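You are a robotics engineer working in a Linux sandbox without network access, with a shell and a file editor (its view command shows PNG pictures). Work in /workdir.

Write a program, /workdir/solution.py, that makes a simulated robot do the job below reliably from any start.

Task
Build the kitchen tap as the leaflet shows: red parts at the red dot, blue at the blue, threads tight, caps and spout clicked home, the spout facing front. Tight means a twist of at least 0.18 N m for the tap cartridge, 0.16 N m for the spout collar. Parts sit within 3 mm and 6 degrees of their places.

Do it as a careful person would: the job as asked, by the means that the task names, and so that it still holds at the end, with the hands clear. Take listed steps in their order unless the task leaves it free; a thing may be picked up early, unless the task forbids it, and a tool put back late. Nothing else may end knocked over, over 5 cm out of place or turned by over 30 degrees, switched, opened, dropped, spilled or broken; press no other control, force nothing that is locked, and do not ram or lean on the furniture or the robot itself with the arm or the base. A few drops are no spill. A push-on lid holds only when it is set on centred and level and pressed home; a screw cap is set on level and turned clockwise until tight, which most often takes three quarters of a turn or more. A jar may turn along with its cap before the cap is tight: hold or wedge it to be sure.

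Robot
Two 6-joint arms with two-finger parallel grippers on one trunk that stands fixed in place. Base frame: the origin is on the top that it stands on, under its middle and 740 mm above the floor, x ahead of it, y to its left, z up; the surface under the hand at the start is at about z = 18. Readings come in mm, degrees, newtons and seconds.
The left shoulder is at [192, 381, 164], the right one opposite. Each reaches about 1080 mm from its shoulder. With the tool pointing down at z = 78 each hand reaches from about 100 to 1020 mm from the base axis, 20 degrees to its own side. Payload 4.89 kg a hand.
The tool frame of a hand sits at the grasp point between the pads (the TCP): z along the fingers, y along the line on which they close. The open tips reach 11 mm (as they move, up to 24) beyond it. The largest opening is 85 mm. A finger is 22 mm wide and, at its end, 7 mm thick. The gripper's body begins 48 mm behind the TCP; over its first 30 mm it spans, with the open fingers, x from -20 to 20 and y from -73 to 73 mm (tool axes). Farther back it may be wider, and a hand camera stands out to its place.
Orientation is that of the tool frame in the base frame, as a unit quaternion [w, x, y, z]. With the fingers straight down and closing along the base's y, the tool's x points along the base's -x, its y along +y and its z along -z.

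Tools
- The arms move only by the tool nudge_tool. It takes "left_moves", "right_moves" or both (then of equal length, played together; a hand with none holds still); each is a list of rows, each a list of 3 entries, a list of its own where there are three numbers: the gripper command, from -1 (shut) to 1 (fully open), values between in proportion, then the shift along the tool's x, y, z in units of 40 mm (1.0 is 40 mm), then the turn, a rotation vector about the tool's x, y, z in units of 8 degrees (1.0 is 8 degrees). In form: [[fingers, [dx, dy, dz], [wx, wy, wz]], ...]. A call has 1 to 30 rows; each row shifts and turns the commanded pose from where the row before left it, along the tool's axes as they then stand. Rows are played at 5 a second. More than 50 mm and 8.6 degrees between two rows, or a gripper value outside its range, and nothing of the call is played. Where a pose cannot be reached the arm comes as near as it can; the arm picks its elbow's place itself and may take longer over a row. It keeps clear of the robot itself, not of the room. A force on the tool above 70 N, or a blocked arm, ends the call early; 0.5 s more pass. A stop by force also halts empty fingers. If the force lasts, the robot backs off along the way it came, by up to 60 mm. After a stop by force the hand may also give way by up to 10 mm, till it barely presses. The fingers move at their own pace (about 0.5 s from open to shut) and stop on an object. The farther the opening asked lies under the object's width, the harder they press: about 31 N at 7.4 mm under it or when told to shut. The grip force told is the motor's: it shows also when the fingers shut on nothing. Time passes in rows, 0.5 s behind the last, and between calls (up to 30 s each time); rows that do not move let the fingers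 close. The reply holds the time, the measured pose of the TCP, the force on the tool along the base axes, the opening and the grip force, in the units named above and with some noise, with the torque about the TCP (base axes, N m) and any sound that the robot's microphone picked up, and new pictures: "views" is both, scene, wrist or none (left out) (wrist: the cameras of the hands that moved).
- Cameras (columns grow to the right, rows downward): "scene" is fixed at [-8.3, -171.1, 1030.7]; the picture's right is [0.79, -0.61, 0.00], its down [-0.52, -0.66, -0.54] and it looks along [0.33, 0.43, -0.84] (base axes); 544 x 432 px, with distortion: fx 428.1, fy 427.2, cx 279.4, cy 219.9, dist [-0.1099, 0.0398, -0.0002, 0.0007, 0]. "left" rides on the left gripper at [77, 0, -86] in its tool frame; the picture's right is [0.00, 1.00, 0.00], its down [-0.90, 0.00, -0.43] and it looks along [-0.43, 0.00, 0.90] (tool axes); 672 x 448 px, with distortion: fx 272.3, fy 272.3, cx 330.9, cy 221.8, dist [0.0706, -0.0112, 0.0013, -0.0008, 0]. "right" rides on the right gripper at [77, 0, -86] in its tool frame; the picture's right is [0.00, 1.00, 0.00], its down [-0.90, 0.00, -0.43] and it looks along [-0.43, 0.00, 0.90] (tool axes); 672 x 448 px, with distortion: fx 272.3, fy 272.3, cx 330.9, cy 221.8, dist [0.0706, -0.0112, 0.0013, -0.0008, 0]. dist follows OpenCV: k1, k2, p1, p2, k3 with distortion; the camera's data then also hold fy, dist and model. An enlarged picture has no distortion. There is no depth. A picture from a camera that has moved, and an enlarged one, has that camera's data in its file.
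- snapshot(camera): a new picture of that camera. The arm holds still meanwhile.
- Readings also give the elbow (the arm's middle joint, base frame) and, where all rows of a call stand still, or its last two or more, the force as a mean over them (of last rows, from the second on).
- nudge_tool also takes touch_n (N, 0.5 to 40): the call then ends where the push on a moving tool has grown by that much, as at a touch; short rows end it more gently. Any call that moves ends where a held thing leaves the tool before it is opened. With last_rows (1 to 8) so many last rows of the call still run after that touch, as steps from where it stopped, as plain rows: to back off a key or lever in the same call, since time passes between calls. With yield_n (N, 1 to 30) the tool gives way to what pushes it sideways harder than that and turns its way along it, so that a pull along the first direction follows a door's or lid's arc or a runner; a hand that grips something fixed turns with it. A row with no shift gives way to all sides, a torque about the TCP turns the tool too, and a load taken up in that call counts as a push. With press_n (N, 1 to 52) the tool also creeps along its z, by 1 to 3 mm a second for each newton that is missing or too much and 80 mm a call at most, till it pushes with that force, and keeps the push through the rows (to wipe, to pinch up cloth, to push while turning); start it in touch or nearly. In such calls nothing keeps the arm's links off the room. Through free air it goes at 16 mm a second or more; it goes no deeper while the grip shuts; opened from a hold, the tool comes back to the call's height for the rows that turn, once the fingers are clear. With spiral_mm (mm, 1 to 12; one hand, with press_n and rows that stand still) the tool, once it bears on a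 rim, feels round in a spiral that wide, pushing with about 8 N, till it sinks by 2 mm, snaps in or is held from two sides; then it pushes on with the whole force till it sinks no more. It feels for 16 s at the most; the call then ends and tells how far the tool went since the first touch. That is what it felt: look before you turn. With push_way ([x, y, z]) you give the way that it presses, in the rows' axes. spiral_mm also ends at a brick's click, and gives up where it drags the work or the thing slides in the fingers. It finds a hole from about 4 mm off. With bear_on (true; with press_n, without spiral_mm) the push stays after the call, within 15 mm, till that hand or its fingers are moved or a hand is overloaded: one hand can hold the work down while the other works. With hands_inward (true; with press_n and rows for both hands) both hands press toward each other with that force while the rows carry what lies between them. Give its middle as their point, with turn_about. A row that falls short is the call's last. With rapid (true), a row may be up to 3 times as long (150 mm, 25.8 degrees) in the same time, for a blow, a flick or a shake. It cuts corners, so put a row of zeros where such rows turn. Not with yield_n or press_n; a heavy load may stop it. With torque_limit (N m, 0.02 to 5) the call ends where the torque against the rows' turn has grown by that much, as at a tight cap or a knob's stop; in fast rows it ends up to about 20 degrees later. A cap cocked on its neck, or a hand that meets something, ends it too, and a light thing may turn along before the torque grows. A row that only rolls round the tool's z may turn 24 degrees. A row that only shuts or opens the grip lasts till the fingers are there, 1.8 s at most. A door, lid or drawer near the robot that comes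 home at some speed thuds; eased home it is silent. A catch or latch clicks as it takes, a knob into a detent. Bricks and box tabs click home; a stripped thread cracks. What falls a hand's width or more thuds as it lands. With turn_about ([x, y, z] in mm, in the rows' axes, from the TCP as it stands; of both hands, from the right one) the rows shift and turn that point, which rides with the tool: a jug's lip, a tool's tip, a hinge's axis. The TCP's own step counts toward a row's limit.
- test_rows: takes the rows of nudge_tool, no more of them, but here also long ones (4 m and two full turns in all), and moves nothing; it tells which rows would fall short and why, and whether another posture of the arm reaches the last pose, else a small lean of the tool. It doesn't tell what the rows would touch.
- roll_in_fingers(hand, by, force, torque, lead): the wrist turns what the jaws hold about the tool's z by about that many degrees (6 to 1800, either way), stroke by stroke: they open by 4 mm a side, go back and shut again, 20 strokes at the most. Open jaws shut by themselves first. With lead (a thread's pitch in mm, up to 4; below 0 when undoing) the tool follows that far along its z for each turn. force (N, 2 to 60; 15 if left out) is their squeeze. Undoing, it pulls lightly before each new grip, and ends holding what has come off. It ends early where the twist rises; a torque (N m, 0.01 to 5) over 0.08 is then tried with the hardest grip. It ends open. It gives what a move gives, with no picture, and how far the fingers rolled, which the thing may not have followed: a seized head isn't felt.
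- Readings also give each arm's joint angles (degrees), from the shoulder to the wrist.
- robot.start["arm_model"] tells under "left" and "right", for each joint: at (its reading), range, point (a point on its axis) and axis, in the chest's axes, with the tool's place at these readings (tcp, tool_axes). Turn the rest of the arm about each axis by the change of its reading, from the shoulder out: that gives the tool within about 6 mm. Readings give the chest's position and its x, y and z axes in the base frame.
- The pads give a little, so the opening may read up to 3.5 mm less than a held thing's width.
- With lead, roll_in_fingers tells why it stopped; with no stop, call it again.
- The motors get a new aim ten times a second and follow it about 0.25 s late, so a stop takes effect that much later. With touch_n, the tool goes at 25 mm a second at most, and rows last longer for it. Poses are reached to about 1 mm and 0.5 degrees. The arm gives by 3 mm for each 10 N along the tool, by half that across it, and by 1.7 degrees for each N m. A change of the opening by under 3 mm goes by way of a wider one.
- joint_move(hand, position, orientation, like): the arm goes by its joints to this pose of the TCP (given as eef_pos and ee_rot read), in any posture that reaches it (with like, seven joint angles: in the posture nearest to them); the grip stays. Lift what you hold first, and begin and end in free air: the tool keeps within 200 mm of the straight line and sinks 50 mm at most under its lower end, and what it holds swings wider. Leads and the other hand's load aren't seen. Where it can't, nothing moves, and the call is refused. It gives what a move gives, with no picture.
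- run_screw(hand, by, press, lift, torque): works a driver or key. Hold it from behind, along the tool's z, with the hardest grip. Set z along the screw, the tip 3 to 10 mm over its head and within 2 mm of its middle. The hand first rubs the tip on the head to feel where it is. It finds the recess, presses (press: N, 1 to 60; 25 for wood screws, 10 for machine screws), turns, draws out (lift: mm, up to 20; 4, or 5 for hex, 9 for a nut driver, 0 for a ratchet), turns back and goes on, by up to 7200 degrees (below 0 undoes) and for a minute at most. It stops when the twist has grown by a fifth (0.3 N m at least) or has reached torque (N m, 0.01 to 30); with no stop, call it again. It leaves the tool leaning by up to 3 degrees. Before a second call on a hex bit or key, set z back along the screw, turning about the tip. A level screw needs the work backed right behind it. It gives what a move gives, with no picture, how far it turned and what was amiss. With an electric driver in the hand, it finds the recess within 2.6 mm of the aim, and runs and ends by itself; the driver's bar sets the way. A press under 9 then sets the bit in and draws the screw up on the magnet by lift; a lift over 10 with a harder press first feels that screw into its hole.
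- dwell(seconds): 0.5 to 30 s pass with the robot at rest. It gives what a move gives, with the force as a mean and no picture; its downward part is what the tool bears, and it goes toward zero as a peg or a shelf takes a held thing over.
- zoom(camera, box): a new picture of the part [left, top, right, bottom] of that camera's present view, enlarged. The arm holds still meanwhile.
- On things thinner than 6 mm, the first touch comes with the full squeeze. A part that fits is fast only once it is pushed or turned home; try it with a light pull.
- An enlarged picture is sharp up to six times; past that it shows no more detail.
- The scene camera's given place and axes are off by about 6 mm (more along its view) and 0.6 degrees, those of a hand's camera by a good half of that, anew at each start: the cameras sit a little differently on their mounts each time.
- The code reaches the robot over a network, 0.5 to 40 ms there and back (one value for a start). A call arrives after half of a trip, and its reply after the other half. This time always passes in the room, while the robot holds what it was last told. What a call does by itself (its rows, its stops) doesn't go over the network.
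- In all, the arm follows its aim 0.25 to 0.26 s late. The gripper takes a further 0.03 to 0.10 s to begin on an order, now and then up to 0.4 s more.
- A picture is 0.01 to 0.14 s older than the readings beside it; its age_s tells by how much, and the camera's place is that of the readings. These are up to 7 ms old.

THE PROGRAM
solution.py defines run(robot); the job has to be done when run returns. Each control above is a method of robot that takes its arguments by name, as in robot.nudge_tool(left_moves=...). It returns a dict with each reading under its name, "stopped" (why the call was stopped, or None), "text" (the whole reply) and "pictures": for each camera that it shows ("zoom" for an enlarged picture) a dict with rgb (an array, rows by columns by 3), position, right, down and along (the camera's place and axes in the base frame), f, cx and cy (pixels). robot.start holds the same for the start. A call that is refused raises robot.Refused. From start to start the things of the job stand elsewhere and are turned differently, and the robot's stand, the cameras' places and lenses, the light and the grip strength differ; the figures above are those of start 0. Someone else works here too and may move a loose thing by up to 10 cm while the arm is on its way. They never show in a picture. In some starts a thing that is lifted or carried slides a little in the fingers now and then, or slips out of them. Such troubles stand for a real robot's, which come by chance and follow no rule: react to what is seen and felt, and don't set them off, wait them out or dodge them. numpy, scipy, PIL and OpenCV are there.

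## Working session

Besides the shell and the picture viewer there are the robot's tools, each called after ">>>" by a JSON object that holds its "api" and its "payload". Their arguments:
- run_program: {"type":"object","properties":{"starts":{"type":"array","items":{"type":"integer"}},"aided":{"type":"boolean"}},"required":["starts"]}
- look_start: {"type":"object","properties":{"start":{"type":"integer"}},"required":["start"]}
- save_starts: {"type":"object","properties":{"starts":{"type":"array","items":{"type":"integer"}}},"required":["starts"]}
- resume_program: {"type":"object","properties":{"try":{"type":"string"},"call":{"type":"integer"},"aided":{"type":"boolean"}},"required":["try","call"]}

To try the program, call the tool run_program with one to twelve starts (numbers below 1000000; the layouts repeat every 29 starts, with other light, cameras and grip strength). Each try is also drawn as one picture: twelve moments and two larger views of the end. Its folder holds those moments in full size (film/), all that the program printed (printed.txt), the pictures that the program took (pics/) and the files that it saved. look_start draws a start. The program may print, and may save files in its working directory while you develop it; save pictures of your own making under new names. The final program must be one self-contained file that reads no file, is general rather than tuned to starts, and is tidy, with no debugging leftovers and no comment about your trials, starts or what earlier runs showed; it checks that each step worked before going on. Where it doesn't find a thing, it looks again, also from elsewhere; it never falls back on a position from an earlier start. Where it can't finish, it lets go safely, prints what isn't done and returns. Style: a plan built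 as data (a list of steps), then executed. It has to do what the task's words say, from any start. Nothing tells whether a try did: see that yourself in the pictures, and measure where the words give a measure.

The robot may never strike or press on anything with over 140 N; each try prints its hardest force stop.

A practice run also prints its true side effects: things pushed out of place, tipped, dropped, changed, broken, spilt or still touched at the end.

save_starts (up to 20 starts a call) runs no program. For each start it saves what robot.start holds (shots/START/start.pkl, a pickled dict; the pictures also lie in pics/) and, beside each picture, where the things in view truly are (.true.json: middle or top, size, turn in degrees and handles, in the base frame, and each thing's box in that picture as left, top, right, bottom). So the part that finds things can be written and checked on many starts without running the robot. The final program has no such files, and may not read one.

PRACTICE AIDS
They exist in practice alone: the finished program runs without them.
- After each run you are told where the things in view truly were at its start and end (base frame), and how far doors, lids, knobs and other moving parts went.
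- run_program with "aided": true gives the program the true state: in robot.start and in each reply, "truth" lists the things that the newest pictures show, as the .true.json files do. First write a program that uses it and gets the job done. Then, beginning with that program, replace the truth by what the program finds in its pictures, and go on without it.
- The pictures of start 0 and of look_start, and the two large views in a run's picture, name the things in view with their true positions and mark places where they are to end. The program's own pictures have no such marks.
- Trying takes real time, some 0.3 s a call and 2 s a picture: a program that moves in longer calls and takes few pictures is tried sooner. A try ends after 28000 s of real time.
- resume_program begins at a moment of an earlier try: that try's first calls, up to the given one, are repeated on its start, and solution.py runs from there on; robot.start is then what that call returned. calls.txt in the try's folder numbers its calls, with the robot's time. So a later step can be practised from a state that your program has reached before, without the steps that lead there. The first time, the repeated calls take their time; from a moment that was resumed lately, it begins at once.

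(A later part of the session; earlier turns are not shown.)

>>> {"api": "run_program", "payload": {"starts": [153,154,155,156,157,158,159,160,162,164,166,168]}}

```text
start 153: the program ran to its end; ended at 1075 s after 434 calls; force stops 0; side effects: none; picture: runs/032_start153/film.png
truly, at the start (base frame, mm): fibre washer middle [233.0, 635.0, 37.0], turned -90.0 degrees; valve shroud middle [244.0, 409.0, 42.0], turned -115.0 degrees; cross handle middle [445.0, 627.0, 34.0], turned -83.0 degrees; fibre washer middle [233.0, 245.0, 37.0], turned -90.0 degrees; valve shroud middle [457.0, 338.0, 39.0], turned -119.0 degrees; cross handle middle [238.0, 530.0, 34.0], turned 84.0 degrees; tap cartridge middle [183.0, 684.0, 38.0], turned -3.0 degrees; index cap middle [230.0, 593.0, 34.0], turned -90.0 degrees; tap cartridge middle [182.0, 337.0, 38.0], turned 85.0 degrees; index cap middle [278.0, 279.0, 34.0], turned 14.0 degrees; spout collar middle [439.0, 416.0, 35.0], turned -43.0 degrees; tap spout middle [506.0, 189.0, 119.0], turned 50.0 degrees; leg tube middle [383.0, 105.0, 58.0], turned -90.0 degrees; leg tube middle [458.0, 105.0, 58.0], turned -90.0 degrees; leg tube middle [308.0, 105.0, 58.0], turned -90.0 degrees; leg socket middle [383.0, 25.0, 24.0], turned -90.0 degrees
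truly, at the end (base frame, mm): fibre washer middle [348.0, 524.0, 101.0], turned -90.0 degrees; valve shroud middle [349.0, 525.0, 117.0], turned -43.0 degrees; cross handle middle [348.0, 355.0, 138.0], turned -45.0 degrees; valve shroud middle [348.0, 354.0, 117.0], turned -119.0 degrees; cross handle middle [348.0, 525.0, 138.0], turned -135.0 degrees; tap cartridge middle [348.0, 525.0, 121.0], turned -54.0 degrees; index cap middle [348.0, 525.0, 155.0], turned -93.0 degrees; index cap middle [348.0, 355.0, 155.0], turned 14.0 degrees; spout collar middle [348.0, 440.0, 103.0], turned -42.0 degrees; tap spout middle [289.0, 440.0, 195.0], turned -90.0 degrees
The tap is built.
clock 1075.0 calls 434 pics 78 cpu 109

start 154: the program ran to its end; ended at 994 s after 429 calls; force stops 0; side effects: none; picture: runs/032_start154/film.png
truly, at the start (base frame, mm): fibre washer middle [233.0, 435.0, 37.0], turned -90.0 degrees; valve shroud middle [438.0, 88.0, 39.0], turned 13.0 degrees; cross handle middle [458.0, 435.0, 34.0], turned -70.0 degrees; fibre washer middle [233.0, 45.0, 37.0], turned -90.0 degrees; valve shroud middle [448.0, 194.0, 39.0], turned 54.0 degrees; cross handle middle [221.0, 184.0, 34.0], turned 169.0 degrees; tap cartridge middle [177.0, 88.0, 38.0], turned 83.0 degrees; index cap middle [285.0, 400.0, 34.0], turned -106.0 degrees; tap cartridge middle [136.0, 221.0, 38.0], turned -123.0 degrees; index cap middle [233.0, 80.0, 34.0], turned -45.0 degrees; spout collar middle [451.0, 331.0, 35.0], turned 71.0 degrees; tap spout middle [506.0, -11.0, 119.0], turned 50.0 degrees; leg tube middle [383.0, -95.0, 58.0], turned -90.0 degrees; leg tube middle [458.0, -95.0, 58.0], turned -90.0 degrees; leg tube middle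 [308.0, -95.0, 58.0], turned -90.0 degrees; leg tube middle [233.0, -95.0, 58.0], turned -90.0 degrees
truly, at the end (base frame, mm): fibre washer middle [348.0, 325.0, 101.0], turned 75.0 degrees; valve shroud middle [348.0, 155.0, 117.0], turned 12.0 degrees; cross handle middle [348.0, 325.0, 138.0], turned -45.0 degrees; fibre washer middle [348.0, 155.0, 101.0], turned -91.0 degrees; valve shroud middle [349.0, 325.0, 117.0], turned 54.0 degrees; cross handle middle [348.0, 155.0, 138.0], turned 135.0 degrees; index cap middle [348.0, 325.0, 155.0], turned -106.0 degrees; index cap middle [348.0, 155.0, 155.0], turned -45.0 degrees; spout collar middle [348.0, 240.0, 103.0], turned 71.0 degrees; tap spout middle [289.0, 240.0, 195.0], turned -90.0 degrees
The tap is built.
clock 994.1 calls 429 pics 77 cpu 97

start 155: the program ran to its end; ended at 1043 s after 445 calls; force stops 0; side effects: none; picture: runs/032_start155/film.png
truly, at the start (base frame, mm): fibre washer middle [233.0, 635.0, 37.0], turned -90.0 degrees; valve shroud middle [461.0, 395.0, 39.0], turned 158.0 degrees; cross handle middle [446.0, 641.0, 37.0], turned -83.0 degrees; fibre washer middle [233.0, 245.0, 37.0], turned -90.0 degrees; valve shroud middle [454.0, 329.0, 39.0], turned 21.0 degrees; cross handle middle [233.0, 395.0, 34.0], turned -45.0 degrees; tap cartridge middle [241.0, 762.0, 12.0], turned 170.0 degrees; index cap middle [250.0, 545.0, 34.0], turned 25.0 degrees; tap cartridge middle [155.0, 210.0, 38.0], turned -26.0 degrees; index cap middle [326.0, 248.0, 34.0], turned -169.0 degrees; spout collar middle [246.0, 485.0, 35.0], turned -87.0 degrees; tap spout middle [506.0, 189.0, 119.0], turned 50.0 degrees; leg tube middle [458.0, 105.0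, 58.0], turned -90.0 degrees; leg tube middle [383.0, 105.0, 58.0], turned -90.0 degrees; leg socket middle [458.0, 25.0, 24.0], turned -90.0 degrees; orange t-shirt middle [171.0, 955.0, 19.0], its own corners (two of the hem, then the upper outer ends) [[242.0, 1001.0, 2.0], [261.0, 990.0, 2.0], [208.0, 905.0, 1.0], [234.0, 907.0, 2.0]], the middle of its top edge [75.0, 944.0, 21.0], 23% lying open
truly, at the end (base frame, mm): fibre washer middle [348.0, 525.0, 101.0], turned -90.0 degrees; valve shroud middle [348.0, 525.0, 117.0], turned 157.0 degrees; cross handle middle [348.0, 525.0, 138.0], turned 45.0 degrees; valve shroud middle [348.0, 355.0, 117.0], turned 21.0 degrees; cross handle middle [348.0, 355.0, 138.0], turned -45.0 degrees; tap cartridge middle [348.0, 525.0, 121.0], turned 32.0 degrees; index cap middle [348.0, 525.0, 155.0], turned 157.0 degrees; index cap middle [348.0, 355.0, 155.0], turned -169.0 degrees; spout collar middle [348.0, 440.0, 103.0], turned -84.0 degrees; tap spout middle [289.0, 440.0, 195.0], turned -90.0 degrees
truly, parts that move: glue gun switch turns from 0 (shut) to 90 (open) degrees: 0 at the start, 0 to 0 on the way, 0 at the end
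The tap is built.
clock 1042.8 calls 445 pics 78 cpu 117

start 156: the program ran to its end; ended at 1107 s after 486 calls; force stops 0; side effects: none; picture: runs/032_start156/film.png
truly, at the start (base frame, mm): fibre washer middle [233.0, 435.0, 37.0], turned -90.0 degrees; valve shroud middle [472.0, 332.0, 39.0], turned 173.0 degrees; cross handle middle [378.0, 424.0, 34.0], turned -33.0 degrees; fibre washer middle [233.0, 45.0, 37.0], turned -90.0 degrees; valve shroud middle [433.0, 224.0, 39.0], turned 135.0 degrees; cross handle middle [385.0, 55.0, 34.0], turned 94.0 degrees; tap cartridge middle [270.0, 561.0, 12.0], turned -176.0 degrees; index cap middle [249.0, 400.0, 34.0], turned 31.0 degrees; tap cartridge middle [157.0, 222.0, 38.0], turned 176.0 degrees; index cap middle [234.0, 187.0, 38.0], turned -72.0 degrees; spout collar middle [251.0, 267.0, 35.0], turned -88.0 degrees; tap spout middle [506.0, -11.0, 119.0], turned 50.0 degrees; leg tube middle [383.0, -95.0, 58.0], turned -90.0 degrees; leg tube middle [458.0, -95.0, 58.0], turned -90.0 degrees; leg tube middle [308.0, -95.0, 58.0], turned -90.0 degrees; leg tube middle [233.0, -95.0, 58.0], turned -90.0 degrees
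truly, at the end (base frame, mm): fibre washer middle [348.0, 325.0, 101.0], turned 107.0 degrees; valve shroud middle [348.0, 325.0, 117.0], turned 173.0 degrees; cross handle middle [348.0, 325.0, 138.0], turned -45.0 degrees; fibre washer middle [348.0, 155.0, 101.0], turned -87.0 degrees; valve shroud middle [348.0, 155.0, 117.0], turned 136.0 degrees; cross handle middle [348.0, 155.0, 138.0], turned 135.0 degrees; tap cartridge middle [348.0, 325.0, 121.0], turned -51.0 degrees; index cap middle [348.0, 325.0, 155.0], turned 32.0 degrees; index cap middle [348.0, 155.0, 155.0], turned -14.0 degrees; spout collar middle [348.0, 240.0, 103.0], turned -82.0 degrees; tap spout middle [289.0, 240.0, 195.0], turned -90.0 degrees
Attempt 1 to fit the handle at the red port: the fingers did not close on it
The tap is built.
clock 1107.3 calls 486 pics 91 cpu 152

start 157: the program ran to its end; ended at 998 s after 440 calls; force stops 0; side effects: none; picture: runs/032_start157/film.png
truly, at the start (base frame, mm): fibre washer middle [233.0, 435.0, 37.0], turned -90.0 degrees; valve shroud middle [428.0, 338.0, 39.0], turned -86.0 degrees; cross handle middle [418.0, 420.0, 34.0], turned 18.0 degrees; fibre washer middle [233.0, 45.0, 37.0], turned -90.0 degrees; valve shroud middle [250.0, 315.0, 39.0], turned 1.0 degrees; cross handle middle [236.0, 219.0, 34.0], turned -67.0 degrees; tap cartridge middle [391.0, 513.0, 38.0], turned 44.0 degrees; index cap middle [341.0, 398.0, 34.0], turned -85.0 degrees; tap cartridge middle [135.0, 83.0, 38.0], turned -142.0 degrees; index cap middle [231.0, 140.0, 34.0], turned -105.0 degrees; spout collar middle [452.0, 214.0, 35.0], turned 91.0 degrees; tap spout middle [506.0, -11.0, 119.0], turned 50.0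 degrees; tap leaflet middle [612.0, 305.0, 133.0], turned -93.0 degrees; leg tube middle [383.0, -95.0, 58.0], turned -90.0 degrees; leg tube middle [458.0, -95.0, 58.0], turned -90.0 degrees; leg tube middle [308.0, -95.0, 58.0], turned -90.0 degrees
truly, at the end (base frame, mm): valve shroud middle [348.0, 325.0, 117.0], turned 111.0 degrees; cross handle middle [348.0, 325.0, 138.0], turned 45.0 degrees; valve shroud middle [348.0, 155.0, 117.0], turned 2.0 degrees; cross handle middle [348.0, 155.0, 138.0], turned -135.0 degrees; tap cartridge middle [348.0, 325.0, 121.0], turned 8.0 degrees; index cap middle [348.0, 325.0, 155.0], turned -87.0 degrees; index cap middle [348.0, 155.0, 155.0], turned -106.0 degrees; spout collar middle [348.0, 240.0, 103.0], turned 94.0 degrees; tap spout middle [289.0, 240.0, 195.0], turned -90.0 degrees
The tap is built.
clock 998.0 calls 440 pics 77 cpu 104

start 158: the program ran to its end; ended at 1144 s after 489 calls; force stops 0; side effects: none; picture: runs/032_start158/film.png
truly, at the start (base frame, mm): fibre washer middle [233.0, 635.0, 37.0], turned -90.0 degrees; valve shroud middle [449.0, 482.0, 39.0], turned 31.0 degrees; cross handle middle [444.0, 582.0, 34.0], turned -54.0 degrees; fibre washer middle [233.0, 245.0, 37.0], turned -90.0 degrees; valve shroud middle [443.0, 352.0, 39.0], turned -151.0 degrees; cross handle middle [218.0, 387.0, 34.0], turned -42.0 degrees; tap cartridge middle [208.0, 698.0, 38.0], turned -39.0 degrees; index cap middle [241.0, 583.0, 34.0], turned -102.0 degrees; tap cartridge middle [176.0, 521.0, 38.0], turned 18.0 degrees; index cap middle [229.0, 302.0, 38.0], turned -55.0 degrees; spout collar middle [242.0, 496.0, 35.0], turned -98.0 degrees; tap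 spout middle [506.0, 189.0, 119.0], turned 50.0 degrees; leg tube middle [383.0, 105.0, 58.0], turned -90.0 degrees; leg tube middle [458.0, 105.0, 58.0], turned -90.0 degrees; leg tube middle [308.0, 105.0, 58.0], turned -90.0 degrees; leg socket middle [383.0, 25.0, 24.0], turned -90.0 degrees
truly, at the end (base frame, mm): fibre washer middle [347.0, 525.0, 101.0], turned -91.0 degrees; valve shroud middle [348.0, 525.0, 117.0], turned 30.0 degrees; cross handle middle [348.0, 525.0, 138.0], turned -45.0 degrees; valve shroud middle [348.0, 355.0, 117.0], turned -150.0 degrees; cross handle middle [348.0, 355.0, 138.0], turned -45.0 degrees; tap cartridge middle [348.0, 525.0, 121.0], turned -99.0 degrees; index cap middle [348.0, 525.0, 155.0], turned -103.0 degrees; tap cartridge middle [348.0, 355.0, 121.0], turned 27.0 degrees; index cap middle [348.0, 355.0, 155.0], turned 60.0 degrees; spout collar middle [348.0, 440.0, 103.0], turned -93.0 degrees; tap spout middle [289.0, 440.0, 195.0], turned -90.0 degrees
Attempt 1 to fit the red cartridge at the red port: stopped in row 7 (left hand): the held thing left the tool; the commanded pose is now the measured one
The tap is built.
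clock 1144.1 calls 489 pics 89 cpu 135

start 159: the program ran to its end; ended at 1236 s after 469 calls; force stops 0; side effects: none; picture: runs/032_start159/film.png
truly, at the start (base frame, mm): fibre washer middle [233.0, 435.0, 37.0], turned -90.0 degrees; valve shroud middle [435.0, 399.0, 39.0], turned 90.0 degrees; cross handle middle [212.0, 298.0, 34.0], turned -126.0 degrees; fibre washer middle [233.0, 45.0, 37.0], turned -90.0 degrees; valve shroud middle [255.0, 16.0, 39.0], turned 84.0 degrees; cross handle middle [241.0, 170.0, 34.0], turned 57.0 degrees; tap cartridge middle [399.0, 509.0, 38.0], turned 122.0 degrees; index cap middle [265.0, 389.0, 34.0], turned 99.0 degrees; tap cartridge middle [176.0, -63.0, 38.0], turned -19.0 degrees; index cap middle [219.0, 79.0, 34.0], turned 172.0 degrees; spout collar middle [452.0, 152.0, 35.0], turned -70.0 degrees; tap spout middle [506.0, -11.0, 119.0], turned 50.0 degrees; leg tube middle [383.0, -95.0, 58.0], turned -90.0 degrees; leg tube middle [458.0, -95.0, 58.0], turned -90.0 degrees; leg tube middle [308.0, -95.0, 58.0], turned -90.0 degrees; leg tube middle [233.0, -95.0, 58.0], turned -90.0 degrees
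truly, at the end (base frame, mm): fibre washer middle [348.0, 325.0, 101.0], turned 86.0 degrees; valve shroud middle [349.0, 325.0, 117.0], turned 88.0 degrees; cross handle middle [348.0, 325.0, 138.0], turned 135.0 degrees; valve shroud middle [348.0, 155.0, 117.0], turned 84.0 degrees; cross handle middle [348.0, 155.0, 138.0], turned 135.0 degrees; tap cartridge middle [348.0, 325.0, 121.0], turned 85.0 degrees; index cap middle [348.0, 325.0, 155.0], turned 94.0 degrees; index cap middle [348.0, 155.0, 155.0], turned 171.0 degrees; spout collar middle [348.0, 240.0, 103.0], turned -70.0 degrees; tap spout middle [289.0, 240.0, 195.0], turned -90.0 degrees
Attempt 1 to fit the handle at the blue port: the fingers did not close on it
The tap is built.
clock 1236.0 calls 469 pics 87 cpu 127

start 160: the program ran to its end; ended at 1026 s after 448 calls; force stops 0; side effects: none; picture: runs/032_start160/film.png
truly, at the start (base frame, mm): fibre washer middle [233.0, 635.0, 37.0], turned -90.0 degrees; valve shroud middle [376.0, 620.0, 39.0], turned -94.0 degrees; cross handle middle [459.0, 594.0, 34.0], turned 144.0 degrees; fibre washer middle [233.0, 245.0, 37.0], turned -90.0 degrees; valve shroud middle [448.0, 513.0, 39.0], turned 105.0 degrees; cross handle middle [233.0, 434.0, 34.0], turned -19.0 degrees; tap cartridge middle [110.0, 697.0, 38.0], turned 110.0 degrees; index cap middle [244.0, 602.0, 34.0], turned 38.0 degrees; tap cartridge middle [157.0, 158.0, 38.0], turned 105.0 degrees; index cap middle [234.0, 362.0, 34.0], turned -105.0 degrees; spout collar middle [361.0, 254.0, 35.0], turned 0.0 degrees; tap spout middle [506.0, 189.0, 119.0], turned 50.0 degrees; leg tube middle [383.0, 105.0, 58.0], turned -90.0 degrees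; leg tube middle [458.0, 105.0, 58.0], turned -90.0 degrees; leg tube middle [308.0, 105.0, 58.0], turned -90.0 degrees; leg socket middle [383.0, 25.0, 24.0], turned -90.0 degrees
truly, at the end (base frame, mm): fibre washer middle [348.0, 525.0, 101.0], turned -88.0 degrees; valve shroud middle [348.0, 525.0, 117.0], turned -95.0 degrees; cross handle middle [348.0, 525.0, 138.0], turned 135.0 degrees; valve shroud middle [348.0, 355.0, 117.0], turned 103.0 degrees; cross handle middle [348.0, 355.0, 138.0], turned 45.0 degrees; tap cartridge middle [348.0, 525.0, 121.0], turned 40.0 degrees; index cap middle [348.0, 525.0, 155.0], turned -126.0 degrees; index cap middle [348.0, 355.0, 155.0], turned -106.0 degrees; spout collar middle [348.0, 440.0, 103.0], turned 0.0 degrees; tap spout middle [289.0, 440.0, 195.0], turned -90.0 degrees
The tap is built.
clock 1025.5 calls 448 pics 84 cpu 109

start 162: the program ran to its end; ended at 1002 s after 426 calls; force stops 0; side effects: none; picture: runs/032_start162/film.png
truly, at the start (base frame, mm): fibre washer middle [233.0, 635.0, 37.0], turned -90.0 degrees; valve shroud middle [418.0, 635.0, 39.0], turned -120.0 degrees; cross handle middle [432.0, 497.0, 34.0], turned 51.0 degrees; fibre washer middle [233.0, 245.0, 37.0], turned -90.0 degrees; valve shroud middle [280.0, 248.0, 39.0], turned -91.0 degrees; cross handle middle [228.0, 420.0, 34.0], turned -43.0 degrees; tap cartridge middle [300.0, 707.0, 38.0], turned 16.0 degrees; index cap middle [240.0, 587.0, 34.0], turned -10.0 degrees; tap cartridge middle [330.0, 164.0, 38.0], turned 25.0 degrees; index cap middle [237.0, 303.0, 38.0], turned 97.0 degrees; spout collar middle [445.0, 314.0, 35.0], turned 61.0 degrees; tap spout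 middle [506.0, 189.0, 119.0], turned 50.0 degrees; orange t-shirt middle [171.0, 955.0, 19.0], its own corners (two of the hem, then the upper outer ends) [[242.0, 1001.0, 2.0], [261.0, 990.0, 2.0], [208.0, 905.0, 1.0], [234.0, 907.0, 2.0]], the middle of its top edge [75.0, 944.0, 21.0], 23% lying open; leg tube middle [383.0, 105.0, 58.0], turned -90.0 degrees; leg tube middle [458.0, 105.0, 58.0], turned -90.0 degrees; leg tube middle [308.0, 105.0, 58.0], turned -90.0 degrees
truly, at the end (base frame, mm): fibre washer middle [348.0, 525.0, 101.0], turned -92.0 degrees; valve shroud middle [348.0, 525.0, 117.0], turned -120.0 degrees; cross handle middle [348.0, 525.0, 138.0], turned -45.0 degrees; valve shroud middle [348.0, 355.0, 117.0], turned -90.0 degrees; cross handle middle [348.0, 355.0, 138.0], turned -45.0 degrees; tap cartridge middle [348.0, 525.0, 121.0], turned -7.0 degrees; index cap middle [348.0, 525.0, 155.0], turned -162.0 degrees; index cap middle [348.0, 355.0, 155.0], turned 170.0 degrees; spout collar middle [348.0, 440.0, 103.0], turned 70.0 degrees; tap spout middle [289.0, 440.0, 195.0], turned -90.0 degrees
The tap is built.
clock 1002.5 calls 426 pics 77 cpu 110

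start 164: the program ran to its end; ended at 1018 s after 436 calls; force stops 0; side effects: none; picture: runs/032_start164/film.png
truly, at the start (base frame, mm): fibre washer middle [233.0, 435.0, 37.0], turned -90.0 degrees; valve shroud middle [425.0, 320.0, 39.0], turned -22.0 degrees; cross handle middle [411.0, 410.0, 34.0], turned -94.0 degrees; fibre washer middle [233.0, 45.0, 37.0], turned -90.0 degrees; valve shroud middle [427.0, 166.0, 39.0], turned 0.0 degrees; cross handle middle [233.0, 168.0, 35.0], turned 170.0 degrees; tap cartridge middle [355.0, 562.0, 12.0], turned -177.0 degrees; index cap middle [230.0, 407.0, 34.0], turned 104.0 degrees; tap cartridge middle [106.0, 178.0, 38.0], turned 152.0 degrees; index cap middle [250.0, 92.0, 34.0], turned -69.0 degrees; spout collar middle [254.0, 308.0, 35.0], turned -46.0 degrees; tap spout middle [506.0, -11.0, 119.0], turned 50.0 degrees; orange t-shirt middle [171.0, 755.0, 19.0], its own corners (two of the hem, then the upper outer ends) [[242.0, 801.0, 2.0], [261.0, 790.0, 2.0], [208.0, 705.0, 1.0], [234.0, 707.0, 2.0]], the middle of its top edge [75.0, 744.0, 21.0], 23% lying open; leg tube middle [383.0, -95.0, 58.0], turned -90.0 degrees; leg tube middle [458.0, -95.0, 58.0], turned -90.0 degrees; leg tube middle [308.0, -95.0, 58.0], turned -90.0 degrees
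truly, at the end (base frame, mm): fibre washer middle [348.0, 324.0, 101.0], turned -89.0 degrees; valve shroud middle [348.0, 325.0, 117.0], turned 173.0 degrees; cross handle middle [348.0, 325.0, 138.0], turned -135.0 degrees; valve shroud middle [349.0, 155.0, 117.0], turned 151.0 degrees; cross handle middle [348.0, 155.0, 138.0], turned -135.0 degrees; tap cartridge middle [348.0, 325.0, 121.0], turned -33.0 degrees; index cap middle [348.0, 325.0, 155.0], turned 104.0 degrees; index cap middle [348.0, 155.0, 155.0], turned -71.0 degrees; spout collar middle [348.0, 240.0, 103.0], turned -41.0 degrees; tap spout middle [289.0, 240.0, 195.0], turned -90.0 degrees
truly, parts that move: glue gun switch turns from 0 (shut) to 90 (open) degrees: 0 at the start, 0 to 0 on the way, 0 at the end
The tap is built.
clock 1018.0 calls 436 pics 77 cpu 103

start 166: the program ran to its end; ended at 1164 s after 497 calls; force stops 0; side effects: none; picture: runs/032_start166/film.png
truly, at the start (base frame, mm): fibre washer middle [233.0, 435.0, 37.0], turned -90.0 degrees; valve shroud middle [454.0, 232.0, 39.0], turned 64.0 degrees; cross handle middle [453.0, 394.0, 34.0], turned -97.0 degrees; fibre washer middle [233.0, 45.0, 37.0], turned -90.0 degrees; valve shroud middle [443.0, 140.0, 39.0], turned 70.0 degrees; cross handle middle [248.0, 205.0, 34.0], turned 18.0 degrees; tap cartridge middle [365.0, 514.0, 38.0], turned -176.0 degrees; index cap middle [250.0, 469.0, 34.0], turned -107.0 degrees; tap cartridge middle [178.0, 117.0, 38.0], turned -30.0 degrees; index cap middle [271.0, 99.0, 34.0], turned -116.0 degrees; spout collar middle [337.0, 55.0, 35.0], turned -164.0 degrees; tap spout middle [506.0, -11.0, 119.0], turned 50.0 degrees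; leg tube middle [383.0, -95.0, 58.0], turned -90.0 degrees; leg tube middle [458.0, -95.0, 58.0], turned -90.0 degrees; leg tube middle [308.0, -95.0, 58.0], turned -90.0 degrees; leg tube middle [233.0, -95.0, 58.0], turned -90.0 degrees
truly, at the end (base frame, mm): valve shroud middle [348.0, 325.0, 117.0], turned 64.0 degrees; cross handle middle [348.0, 325.0, 138.0], turned -135.0 degrees; valve shroud middle [348.0, 155.0, 117.0], turned 70.0 degrees; cross handle middle [348.0, 155.0, 138.0], turned -45.0 degrees; tap cartridge middle [348.0, 325.0, 121.0], turned 147.0 degrees; index cap middle [348.0, 325.0, 155.0], turned -106.0 degrees; index cap middle [348.0, 155.0, 155.0], turned -119.0 degrees; spout collar middle [348.0, 240.0, 103.0], turned -169.0 degrees; tap spout middle [289.0, 240.0, 195.0], turned -90.0 degrees
truly, parts that move: glue gun switch turns from 0 (shut) to 90 (open) degrees: 0 at the start, 0 to 0 on the way, 0 at the end
Attempt 1 to fit the handle at the red port: the fingers did not close on it
Attempt 1 to fit the red cap at the red port: it cannot be brought to its place
The tap is built.
clock 1164.3 calls 497 pics 94 cpu 163

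start 168: the program ran to its end; ended at 1118 s after 484 calls; force stops 0; side effects: none; picture: runs/032_start168/film.png
truly, at the start (base frame, mm): fibre washer middle [233.0, 435.0, 37.0], turned -90.0 degrees; valve shroud middle [368.0, 395.0, 39.0], turned 26.0 degrees; cross handle middle [459.0, 404.0, 34.0], turned -68.0 degrees; fibre washer middle [233.0, 45.0, 37.0], turned -90.0 degrees; valve shroud middle [449.0, 224.0, 39.0], turned 39.0 degrees; cross handle middle [220.0, 191.0, 37.0], turned 99.0 degrees; tap cartridge middle [301.0, 562.0, 12.0], turned 160.0 degrees; index cap middle [269.0, 386.0, 34.0], turned -99.0 degrees; tap cartridge middle [348.0, -15.0, 38.0], turned 18.0 degrees; index cap middle [257.0, 93.0, 34.0], turned -78.0 degrees; spout collar middle [242.0, 306.0, 35.0], turned 8.0 degrees; tap spout middle [506.0, -11.0, 119.0], turned 50.0 degrees; leg tube middle [458.0, -95.0, 58.0], turned -90.0 degrees; leg tube middle [383.0, -95.0, 58.0], turned -90.0 degrees; glue gun middle [883.0, -26.0, 209.0], turned 60.0 degrees; leg socket middle [458.0, -175.0, 24.0], turned -90.0 degrees
truly, at the end (base frame, mm): fibre washer middle [348.0, 324.0, 101.0], turned 78.0 degrees; valve shroud middle [349.0, 325.0, 117.0], turned 26.0 degrees; cross handle middle [348.0, 325.0, 138.0], turned 45.0 degrees; valve shroud middle [348.0, 154.0, 117.0], turned 40.0 degrees; cross handle middle [348.0, 155.0, 138.0], turned -135.0 degrees; tap cartridge middle [348.0, 325.0, 121.0], turned 49.0 degrees; index cap middle [348.0, 325.0, 155.0], turned -99.0 degrees; index cap middle [348.0, 155.0, 155.0], turned -76.0 degrees; spout collar middle [348.0, 240.0, 103.0], turned 14.0 degrees; tap spout middle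 [289.0, 240.0, 195.0], turned -90.0 degrees
Attempt 1 to fit the shroud at the blue port: the fingers did not close on it
Attempt 1 to fit the spout at the middle port: it stopped short of its seat
The tap is built.
clock 1118.0 calls 484 pics 88 cpu 128
```

```bash
cd /workdir; grep -n -A60 '== fit the red cap' runs/032_start166/log.txt | head -75 | cut -c1-220; echo; grep -A40 '== fit the spout' runs/032_start168/log.txt | head -40 | cut -c1-240
```

```text
148:325 740 p64 == fit the red cap at the red port
149-328 747 p65 measure red cap 0.94 [250.01,468.47,34.82] 1.60 26.00
150-328 747 p65 grasp 35.22 20.50 33.50 10.00 10.00 True
151-332 758 p66 measure red cap 0.93 [249.92,469.07,34.88] 1.52 26.00
152-332 758 p66 grasp 33.22 20.50 33.50 10.00 10.00 True
153-339 769 p66 closed 20.70 20.50 [-0.38,0.6,-0.09] [0.4,0.5,-0.2] 31.5
154-340 770 p66 barred
155-340 770 p66 barred
156-340 770 p66 barred
157-340 770 p66 barred
158-340 770 p66 barred
159-340 770 p66 barred
160-340 770 p66 barred
161-340 770 p66 barred
162-340 770 p66 barred
163-340 770 p66 barred
164-340 770 p66 barred
165-340 770 p66 barred
166-340 770 p66 TROUBLE it cannot be brought to its place
167:340 770 p66 == fit the red cap at the red port
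168-342 780 p66 barred
169-342 780 p66 barred
170-342 780 p66 barred
171-342 780 p66 barred
172-342 780 p66 barred
173-342 780 p66 barred
174-342 780 p66 barred
175-342 780 p66 barred
176-342 780 p66 barred
177-342 780 p66 barred
178-346 797 p67 in hand red cap 0.96 [-0.13,0.35,-0.08] 0.95 [-0.13,0.19,-0.18] 0.97 [0.29,0.81,0.58] 1.12
179-346 797 p67   chose firm
180-348 800 p67 over [-0.23,-0.29,3.38] 11.21
181-350 803 p67 pressed 0.38 False [-0.9,-0.4,3.3]
182-358 819 p69   from 0.00 45.00 [-22.6,-8.1,128.8,102.3,97.5,158.1]
183-361 824 p70   from -100.00 45.00 [-7.3,-29.6,148.5,125.0,108.8,71.3]
184-361 824 p70 study red cap 0.91 0.74 [328.72,439.34,34.97] 0.45
185-361 824 p70 measure red cap 0.91 [328.68,439.31,34.9] 0.61 26.00
186-361 824 p70 grasp 23.73 20.50 33.50 0.00 0.00 True
187-364 836 p71 measure red cap 0.91 [328.74,439.24,34.83] 1.33 26.00
188-364 836 p71 grasp 20.23 20.50 33.50 0.00 0.00 True
189-371 846 p71 closed 20.20 20.50 [0.19,0.19,0.18] [-0.1,0.0,0.0] 30.6
190-375 851 p72 in hand red cap 0.95 [0.35,-0.11,0.16] 0.92 [0.17,-0.26,0.39] 0.95 [0.18,-0.3,0.66] 1.47
191-375 851 p72   chose firm
192-377 853 p72 over [-0.27,-0.16,15.71] 1.54
193-378 856 p72 ['heard: snap']
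194-379 858 p72 pressed -0.49 True [-4.2,0.3,12.9]
195-384 864 p73   from -160.00 45.00 [1.2,-47.8,140.0,111.0,96.7,19.9]
196-387 868 p74   from -60.00 45.00 [10.7,-13.3,115.9,89.6,104.7,132.2]
197-387 868 p74 examine red cap 0.93 [-0.1,0.23,-0.08] [0.13,0.93,-4.63]
198-387 868 p74 == fit the blue cap at the blue port
199-390 874 p75 measure blue cap 0.97 [270.97,98.19,34.73] 1.06 26.00
200-390 874 p75 grasp 24.03 20.50 33.50 0.00 0.00 True
201-393 880 p76 measure blue cap 0.96 [270.98,98.21,34.71] 0.53 26.00
202-393 880 p76 grasp 20.03 20.50 33.50 0.00 0.00 True
203-400 890 p76 closed 20.30 20.50 [0.09,-0.11,0.28] [0.4,0.3,0.3] 30.8
204-404 894 p77 in hand blue cap 0.94 [0.05,-0.34,0.16] 0.94 [-0.08,-0.29,0.31] 0.95 [-0.31,-0.27,0.71] 1.60
205-404 894 p77   chose firm
206-406 897 p77 over [0.26,-0.21,15.31] 1.64
207-407 900 p77 ['heard: snap']
208-408 902 p77 pressed -0.39 True [-4.4,1.6,13.3]
209-413 907 p78   from 160.00 45.00 [24.1,-33.0,135.5,122.1,91.5,3.8]
210-416 911 p79   from -120.00 45.00 [41.2,-8.1,114.3,102.1,109.6,101.7]
211-416 911 p79 examine blue cap 0.94 [0.01,0.08,0.21] [-0.17,1.11,-3.14]
212-416 911 p79 == fit the collar at the middle port
213-419 916 p80 measure collar 0.95 [336.51,54.62,36.15] 3.25 26.00
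214-419 916 p80 grasp 12.58 41.50 54.50 3.25 0.00 True
215-422 920 p81 measure collar 0.92 [336.84,54.96,35.22] 0.52 26.00
216-422 920 p81 grasp 8.63 41.50 54.50 0.00 0.00 True
217-429 929 p81 closed 42.80 41.50 [0.45,0.49,-0.3] [0.3,-0.1,0.6] 27.1
218-433 934 p82 in hand collar 0.94 [-0.07,-0.32,0.07] 0.94 [-0.11,-0.28,0.14] 0.94 [-0.05,-0.38,-0.03] 0.58
219-433 934 p82   chose firm
220-435 937 p82 over [0.36,-0.17,10.91] 0.41
221-437 941 p82 pressed -0.19 False [-2.7,0.3,6.4]
222-441 946 p82 closed 43.00 41.50 [0.43,0.0,-0.06] [0.4,-0.3,1.1] 24.7

428 980 p77 == fit the spout at the middle port
431 986 p78 measure spout 0.69 [506.79,-12.31,118.19] 2.18 None
431 986 p78 grasp 13.42 21 34.00 2.30 0.00 True
434 990 p79 measure spout 0.68 [505.35,-10.18,118.3] 1.85 None
434 990 p79 grasp 11.42 21 34.00 2.30 0.00 True
441 999 p79 closed 20.60 21 [0.05,0.32,0.08] [-0.6,-0.2,0.4] 32.4
445 1008 p80 in hand spout 0.67 [-0.77,0.13,0.39] 0.66 [-0.08,0.11,2.31] 0.67 [-2.42,0.11,1.05] 1.06
445 1008 p80   chose firm
447 1011 p80 over [-0.73,-0.97,36.79] 0.11
449 1020 p80 pressed 31.58 False [-4.3,1.7,13.2]
451 1041 p80 spiral 29.68 False [-3.1,0.2,14.5]
451 1041 p80 TROUBLE it stopped short of its seat
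451 1041 p80 == fit the spout at the middle port
455 1044 p81 in hand spout 0.53 [0.92,0.08,-0.43] 0.65 [-0.15,0.04,0.77] 0.67 [2.37,0.06,-0.76] 2.96
455 1044 p81   chose loose
457 1047 p81 over [0.18,-1.1,36.9] 2.64
458 1053 p81 ['heard: snap']
459 1054 p81 pressed -0.05 True [1.9,0.4,11.9]
464 1061 p82   from 20.00 45.00 [-3.3,-8.1,92.8,65.2,84.6,-164.5]
468 1071 p83   from -60.00 45.00 [31.5,-1.1,86.8,67.7,98.9,152.6]
468 1071 p83 examine spout 0.67 [0.08,-0.5,-1.63] [0.17,-0.06,0.42]
468 1071 p83 == check the red handle
471 1086 p84   from -20.00 45.00 [1.2,-7.6,111.6,84.8,96.2,161.7]
475 1096 p85   from 80.00 45.00 [-31.9,-27.9,126.2,84.6,76.0,-133.7]
475 1096 p85 examine handle 0.81 [0.16,0.25,-0.02] [-0.07,0.17,0.28]
475 1096 p85 == check the blue handle
478 1101 p86   from -0.00 45.00 [16.6,1.4,103.2,84.8,84.2,-164.6]
482 1110 p87   from -80.00 45.00 [36.8,2.0,103.6,90.4,102.9,138.1]
482 1110 p87 examine handle 0.78 [0.68,-0.04,-0.05] [-0.44,-0.22,0.43]
482 1110 p87 == take the hand away
```

```bash
cd /workdir; grep -E '==|TROUBLE|rolled' runs/032_start159/log.txt | cut -c1-160; grep -B6 TROUBLE runs/032_start15[69]/log.txt runs/032_start168/log.txt -h | grep -E 'closed|measure|TROU' | cut -c1-200
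```

```text
0 0 p-1 == park the idle hand
3 8 p-1 == find the tap's body
9 16 p1 == calibrate the camera
30 41 p8 == fit the washer at the red port
69 117 p17 == fit the washer at the blue port
98 160 p22 == fit the red cartridge at the red port
131 263 p25 rolled False 84.50 1060.00 None
132 345 p25 rolled True 83.00 603.00 the twist at the wrist rose to the torque asked for
139 353 p27 == fit the blue cartridge at the blue port
166 450 p30 rolled False 85.43 1060.00 None
167 530 p30 rolled False 81.93 758.00 None
168 594 p30 rolled False 81.53 539.00 None
169 627 p30 rolled True 81.43 174.00 the twist at the wrist rose to the torque asked for
176 636 p32 == fit the shroud at the red port
205 680 p37 == fit the shroud at the blue port
234 724 p42 == fit the handle at the red port
263 770 p47 == fit the handle at the blue port
276 789 p49 TROUBLE the fingers did not close on it
276 789 p49 == fit the handle at the blue port
328 892 p62 == fit the red cap at the red port
357 937 p67 == fit the blue cap at the blue port
387 984 p72 == fit the collar at the middle port
415 1082 p75 rolled False 95.31 1010.00 None
416 1127 p75 rolled True 93.41 414.00 the twist at the wrist rose to the torque asked for
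423 1135 p77 == fit the spout at the middle port
453 1188 p82 == check the red handle
460 1214 p84 == check the blue handle
467 1228 p86 == take the hand away
241 573 p43 measure handle 0.89 [377.95,423.42,34.41] 2.37 26.00
244 577 p44 measure handle 0.89 [377.85,423.63,33.75] 0.34 26.00
251 586 p44 closed 50.60 58 [0.42,-0.36,0.33] [0.2,0.3,0.2] 0.1
251 586 p44 TROUBLE the fingers did not close on it
266 777 p48 measure handle 0.86 [241.3,169.96,34.07] 0.59 26.00
269 781 p49 measure handle 0.87 [241.34,170.0,34.25] 0.64 26.00
276 789 p49 closed 50.00 58 [0.24,0.08,-0.17] [0.0,0.1,0.6] 0.0
276 789 p49 TROUBLE the fingers did not close on it
209 526 p38 measure shroud 0.97 [448.88,223.45,39.41] 0.38 26.00
212 529 p39 measure shroud 0.89 [449.22,223.58,40.3] 1.93 26.00
219 537 p39 closed 31.10 39 [0.16,-0.14,0.28] [-0.2,0.6,0.5] 0.0
219 537 p39 TROUBLE the fingers did not close on it
441 999 p79 closed 20.60 21 [0.05,0.32,0.08] [-0.6,-0.2,0.4] 32.4
451 1041 p80 TROUBLE it stopped short of its seat
```

View /workdir/runs/032_start168/film.png

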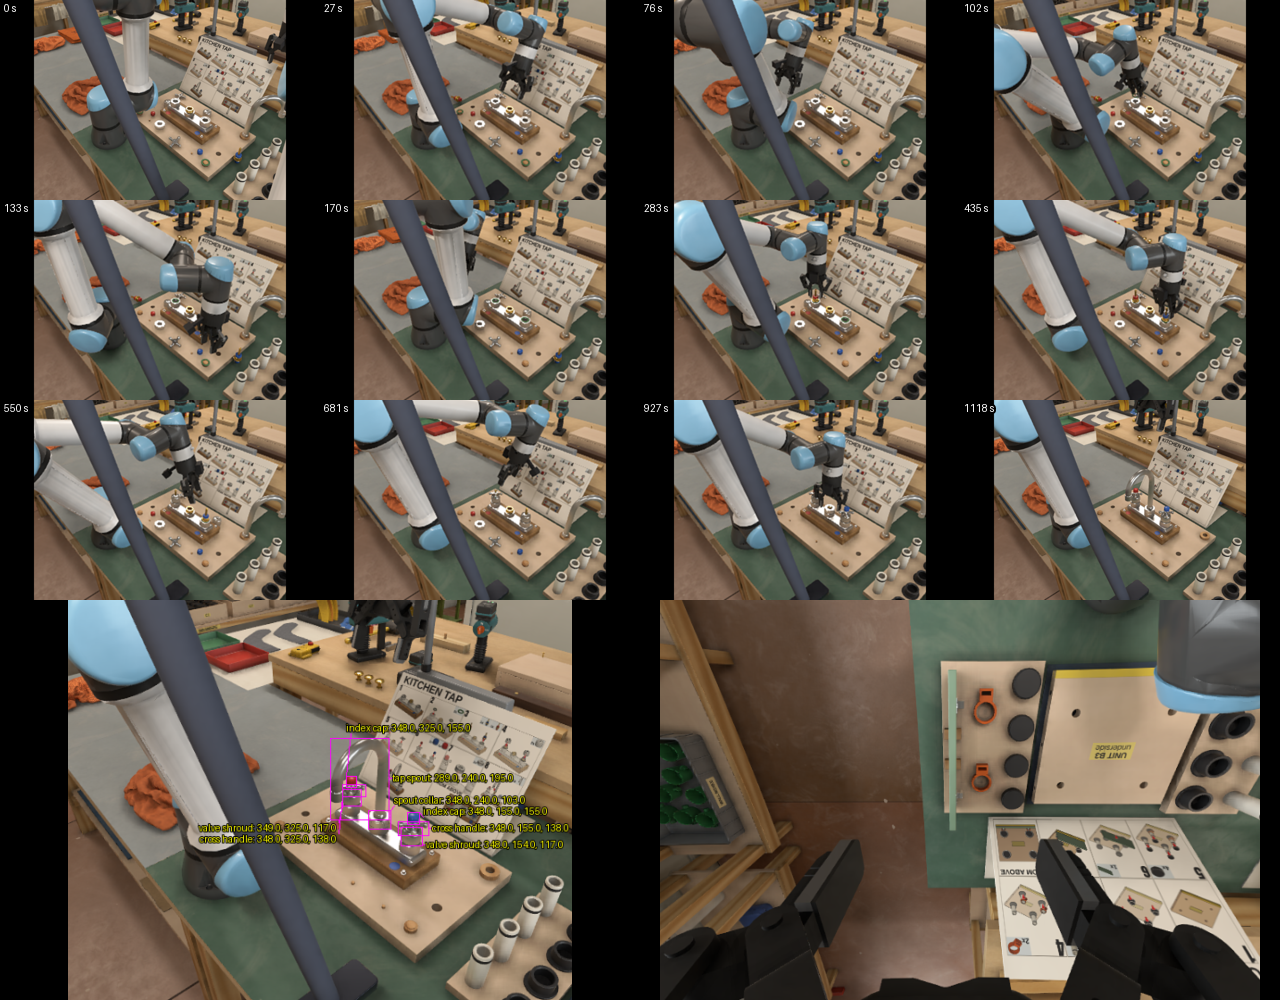

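```bash
cd /workdir; grep roll_in runs/032_start159/trace.txt | cut -c1-520; grep -h rolled runs/030_*/log.txt runs/032_*/log.txt | awk '{printf "%s%s", $7, ($5=="True"?"("$6")\n":"+")}' | tr '\n' ' '; echo; sed -n '336,346p' runs/032_start166/trace.txt | cut -c1-300; grep closed runs/032_start159/log.txt | cut -c1-100
```

```text
131 262.8 roll_in_fingers {'by': 1800, 'lead': 2, 'torque': 0.26} [348.1,324.7,143.2] [0.4,0.2,-0.1] [0.02,0.0,-0.01] 34.7 0.0 [-8.1,-25.8,0.0,140.0,114.0,89.8,-153.3] ['fingers rolled: 1060.0', 'strokes: 7']
132 344.6 roll_in_fingers {'by': 1800, 'lead': 2, 'torque': 0.26} [348.2,324.7,141.7] [0.0,-0.6,-1.2] [-0.01,-0.03,0.03] 34.7 0.0 [-8.6,-25.7,0.0,140.2,114.1,89.3,94.8] ['fingers rolled: 603.0', 'strokes: 10', 'stopped: the twist at the wrist rose to the torque asked for']
166 450.0 roll_in_fingers {'by': 1800, 'lead': 2, 'torque': 0.26} [348.4,155.2,144.1] [0.6,0.8,-0.3] [-0.01,-0.01,-0.01] 34.5 0.0 [22.4,-9.5,0.0,129.6,119.8,89.8,-152.6] ['fingers rolled: 1060.0', 'strokes: 7']
167 529.7 roll_in_fingers {'by': 1800, 'lead': 2, 'torque': 0.26} [348.5,154.7,140.6] [0.2,1.1,0.1] [-0.03,0.01,-0.05] 34.5 0.0 [22.4,-9.0,0.0,129.7,120.1,89.7,-34.0] ['fingers rolled: 758.0', 'strokes: 9']
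168 593.9 roll_in_fingers {'by': 1800, 'lead': 2, 'torque': 0.26} [348.9,154.3,140.2] [-0.5,0.4,1.1] [0.02,0.03,0.04] 34.5 0.0 [22.3,-8.8,0.0,129.5,119.9,89.5,-32.0] ['fingers rolled: 539.0', 'strokes: 8']
169 627.2 roll_in_fingers {'by': 1800, 'lead': 2, 'torque': 0.26} [348.6,154.9,140.1] [0.5,-0.8,-0.1] [-0.01,0.0,0.02] 34.5 0.0 [22.4,-8.8,0.0,129.5,119.7,89.7,14.8] ['fingers rolled: 174.0', 'strokes: 5', 'stopped: the twist at the wrist rose to the torque asked for']
415 1082.4 roll_in_fingers {'by': 1800, 'lead': 1.5, 'torque': 0.24} [347.9,240.1,125.9] [1.0,0.1,-0.1] [0.0,0.01,-0.02] 63.3 0.1 [8.8,-16.9,0.0,138.1,121.3,90.0,-146.5] ['fingers rolled: 1010.0', 'strokes: 7']
416 1126.7 roll_in_fingers {'by': 1800, 'lead': 1.5, 'torque': 0.24} [347.7,239.5,124.0] [-0.5,-0.3,-0.5] [0.03,0.02,0.02] 63.3 0.1 [8.8,-16.4,0.0,137.9,120.9,89.9,37.2] ['fingers rolled: 414.0', 'strokes: 5', 'stopped: the twist at the wrist rose to the torque asked for']
1240.00+208.00(83.66) 1060.00+388.00(82.89) 1060.00+364.00(94.05) 1230.00+208.00(84.14) 1230.00+215.00(83.02) 990.00+440.00(94.40) 1230.00+222.00(82.39) 1050.00+395.00(82.05) 1050.00+364.00(95.54) 1240.00+207.00(83.51) 1220.00+208.00(83.22) 1100.00+311.00(93.99) 1050.00+389.00(82.22) 1230.00+215.00(81.76) 1050.00+388.00(94.33) 1090.00+311.00(82.38) 1060.00+402.00(81.85) 1000.00+440.00(95.79) 1080.00+370.00(82.84) 1050.00+402.00(82.23) 1050.00+364.00(95.19) 1050.00+414.00(82.76) 1080.00+364.00(82.72) 1230.00+234.00(81.87) 1080.00+363.00(94.32) 1050.00+388.00(81.50) 1050.00+395.00(82.97) 1080.00+363.00(94.97) 1050.00+395.00(83.29) 1230.00+245.00(82.39) 1020.00+414.00(99.76) 1050.00+389.00(84.00) 1050.00+388.00(82.80) 990.00+440.00(96.68) 1230.00+244.00(83.21) 1230.00+479.00+155.00(81.99) 1020.00+414.00(92.91) 1060.00+388.00(82.33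) 1240.00+214.00(81.96) 1100.00+311.00(95.32) 1230.00+208.00(82.10) 1230.00+208.00(83.28) 1050.00+388.00(95.26) 1240.00+208.00(83.40) 1220.00+208.00(81.64) 1040.00+388.00(96.07) 1060.00+388.00(83.62) 1240.00+214.00(83.03) 1040.00+388.00(95.43) 1230.00+364.00(82.12) 1050.00+466.00(80.47) 1050.00+385.00(94.19) 1060.00+603.00(83.00) 1060.00+758.00+539.00+174.00(81.43) 1010.00+414.00(93.41) 1230.00+208.00(83.25) 1230.00+208.00(82.31) 1020.00+413.00(93.99) 1230.00+208.00(82.93) 1230.00+208.00(82.62) 1030.00+389.00(93.59) 1240.00+208.00(84.71) 1220.00+215.00(83.12) 1040.00+388.00(96.58) 1240.00+219.00(82.91) 1210.00+240.00(82.10) 1010.00+415.00(94.87) 1060.00+395.00(83.00) 1210.00+240.00(82.41) 1040.00+388.00(94.57) 
336 765.4 nudge_tool {'left_moves': 12, 'touch_n': 8} [247.3,466.9,59.9] [-0.8,-1.1,0.2] [-0.02,0.01,0.0] 33.2 0.0 [-55.2,-37.1,0.0,155.7,108.8,91.7,169.9] []
337 766.1 joint_move {} [247.1,467.1,55.1] [0.1,-0.1,-0.4] [0.02,-0.01,0.02] 33.2 0.0 [-55.2,-36.3,0.0,156.3,110.2,91.7,169.9] []
338 767.2 dwell {'seconds': 0.5} [247.2,467.2,55.3] [-0.3,-0.3,0.1] [0.01,0.01,-0.01] 33.2 0.1 [-55.2,-36.3,0.0,156.3,110.2,91.7,169.9] []
339 768.6 nudge_tool {'left_moves': 1} [247.2,467.2,55.2] [0.4,0.5,-0.2] [0.01,0.01,-0.01] 20.7 31.5 [-55.2,-36.3,0.0,156.3,110.2,91.7,169.9] []
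340 770.1 nudge_tool {'left_moves': 4, 'touch_n': 20} [247.4,466.8,73.9] [-0.9,-0.1,0.0] [0.01,0.02,0.01] 20.7 31.5 [-55.1,-39.0,0.0,153.9,105.1,91.7,170.0] []
341 776.4 dwell {'seconds': 1} [247.4,466.7,73.8] [-0.6,0.0,-0.3] [0.04,-0.01,0.0] 20.7 31.1 [-55.1,-39.0,0.0,153.9,105.1,91.7,170.0] []
342 780.4 nudge_tool {'left_moves': 15, 'touch_n': 20} [247.2,466.5,153.2] [0.4,0.4,0.0] [0.0,0.0,0.01] 20.7 30.9 [-55.2,-44.9,0.0,143.2,88.4,91.7,170.0] []
343 780.4 test_rows {'left_moves': 30}       ['every row is in reach']
344 791.1 nudge_tool {'left_moves': 30} [398.2,256.2,364.5] [0.1,-0.8,-0.1] [0.0,-0.02,-0.02] 20.7 30.5 [5.1,-18.3,0.0,102.3,82.8,90.2,25.1] []
345 797.3 nudge_tool {'left_moves': 28} [323.4,436.0,75.0] [0.8,-0.2,-0.7] [0.0,-0.01,-0.02] 20.2 30.4 [-35.8,-20.7,0.0,146.9,116.2,88.3,-170.8] []
346 797.3 zoom {}       
52 93 p14 closed 30.70 31.60 [-0.21,0.16,0.11] [-0.3,0.6,0.0] 7.9
82 139 p19 closed 31.50 31.60 [-0.21,0.3,0.09] [0.5,0.4,0.4] 10.7
111 177 p24 closed 22.80 23 [0.19,0.03,0.19] [-0.1,-0.2,-1.1] 16.4
129 203 p25 closed 22.90 23 [0.57,-0.31,0.15] [1.7,4.1,0.1] 16.2
152 373 p29 closed 22.60 23 [-0.28,-0.08,0.29] [-1.2,-0.9,0.0] 16.1
164 390 p30 closed 22.80 23 [-0.31,-0.38,0.02] [0.0,-0.5,0.4] 16.5
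189 653 p34 closed 37.40 39 [-0.19,0.34,-0.22] [0.2,0.2,-0.2] 12.5
218 699 p39 closed 38.80 39 [-0.18,-0.15,0.08] [-0.5,-0.2,0.3] 16.4
247 745 p44 closed 58.20 58 [-0.18,0.51,0.36] [0.1,-0.7,0.1] 16.3
276 789 p49 closed 50.00 58 [0.24,0.08,-0.17] [0.0,0.1,0.6] 0.0
312 867 p59 closed 32.80 33 [0.28,-0.38,0.62] [1.0,0.9,0.7] 17.7
341 914 p64 closed 20.80 20.50 [-0.15,0.37,0.22] [-0.2,-0.4,-0.1] 18.5
370 960 p69 closed 20.50 20.50 [0.26,-0.27,-0.32] [0.1,0.6,0.8] 16.6
400 1000 p74 closed 42.90 41.50 [-0.24,0.14,0.11] [-0.2,-0.8,0.0] 16.9
413 1018 p75 closed 42.40 41.50 [0.24,-0.16,0.45] [-1.0,0.0,0.6] 16.4
436 1154 p79 closed 20.80 21 [0.27,-0.63,0.47] [-0.9,0.5,2.4] 20.8
```

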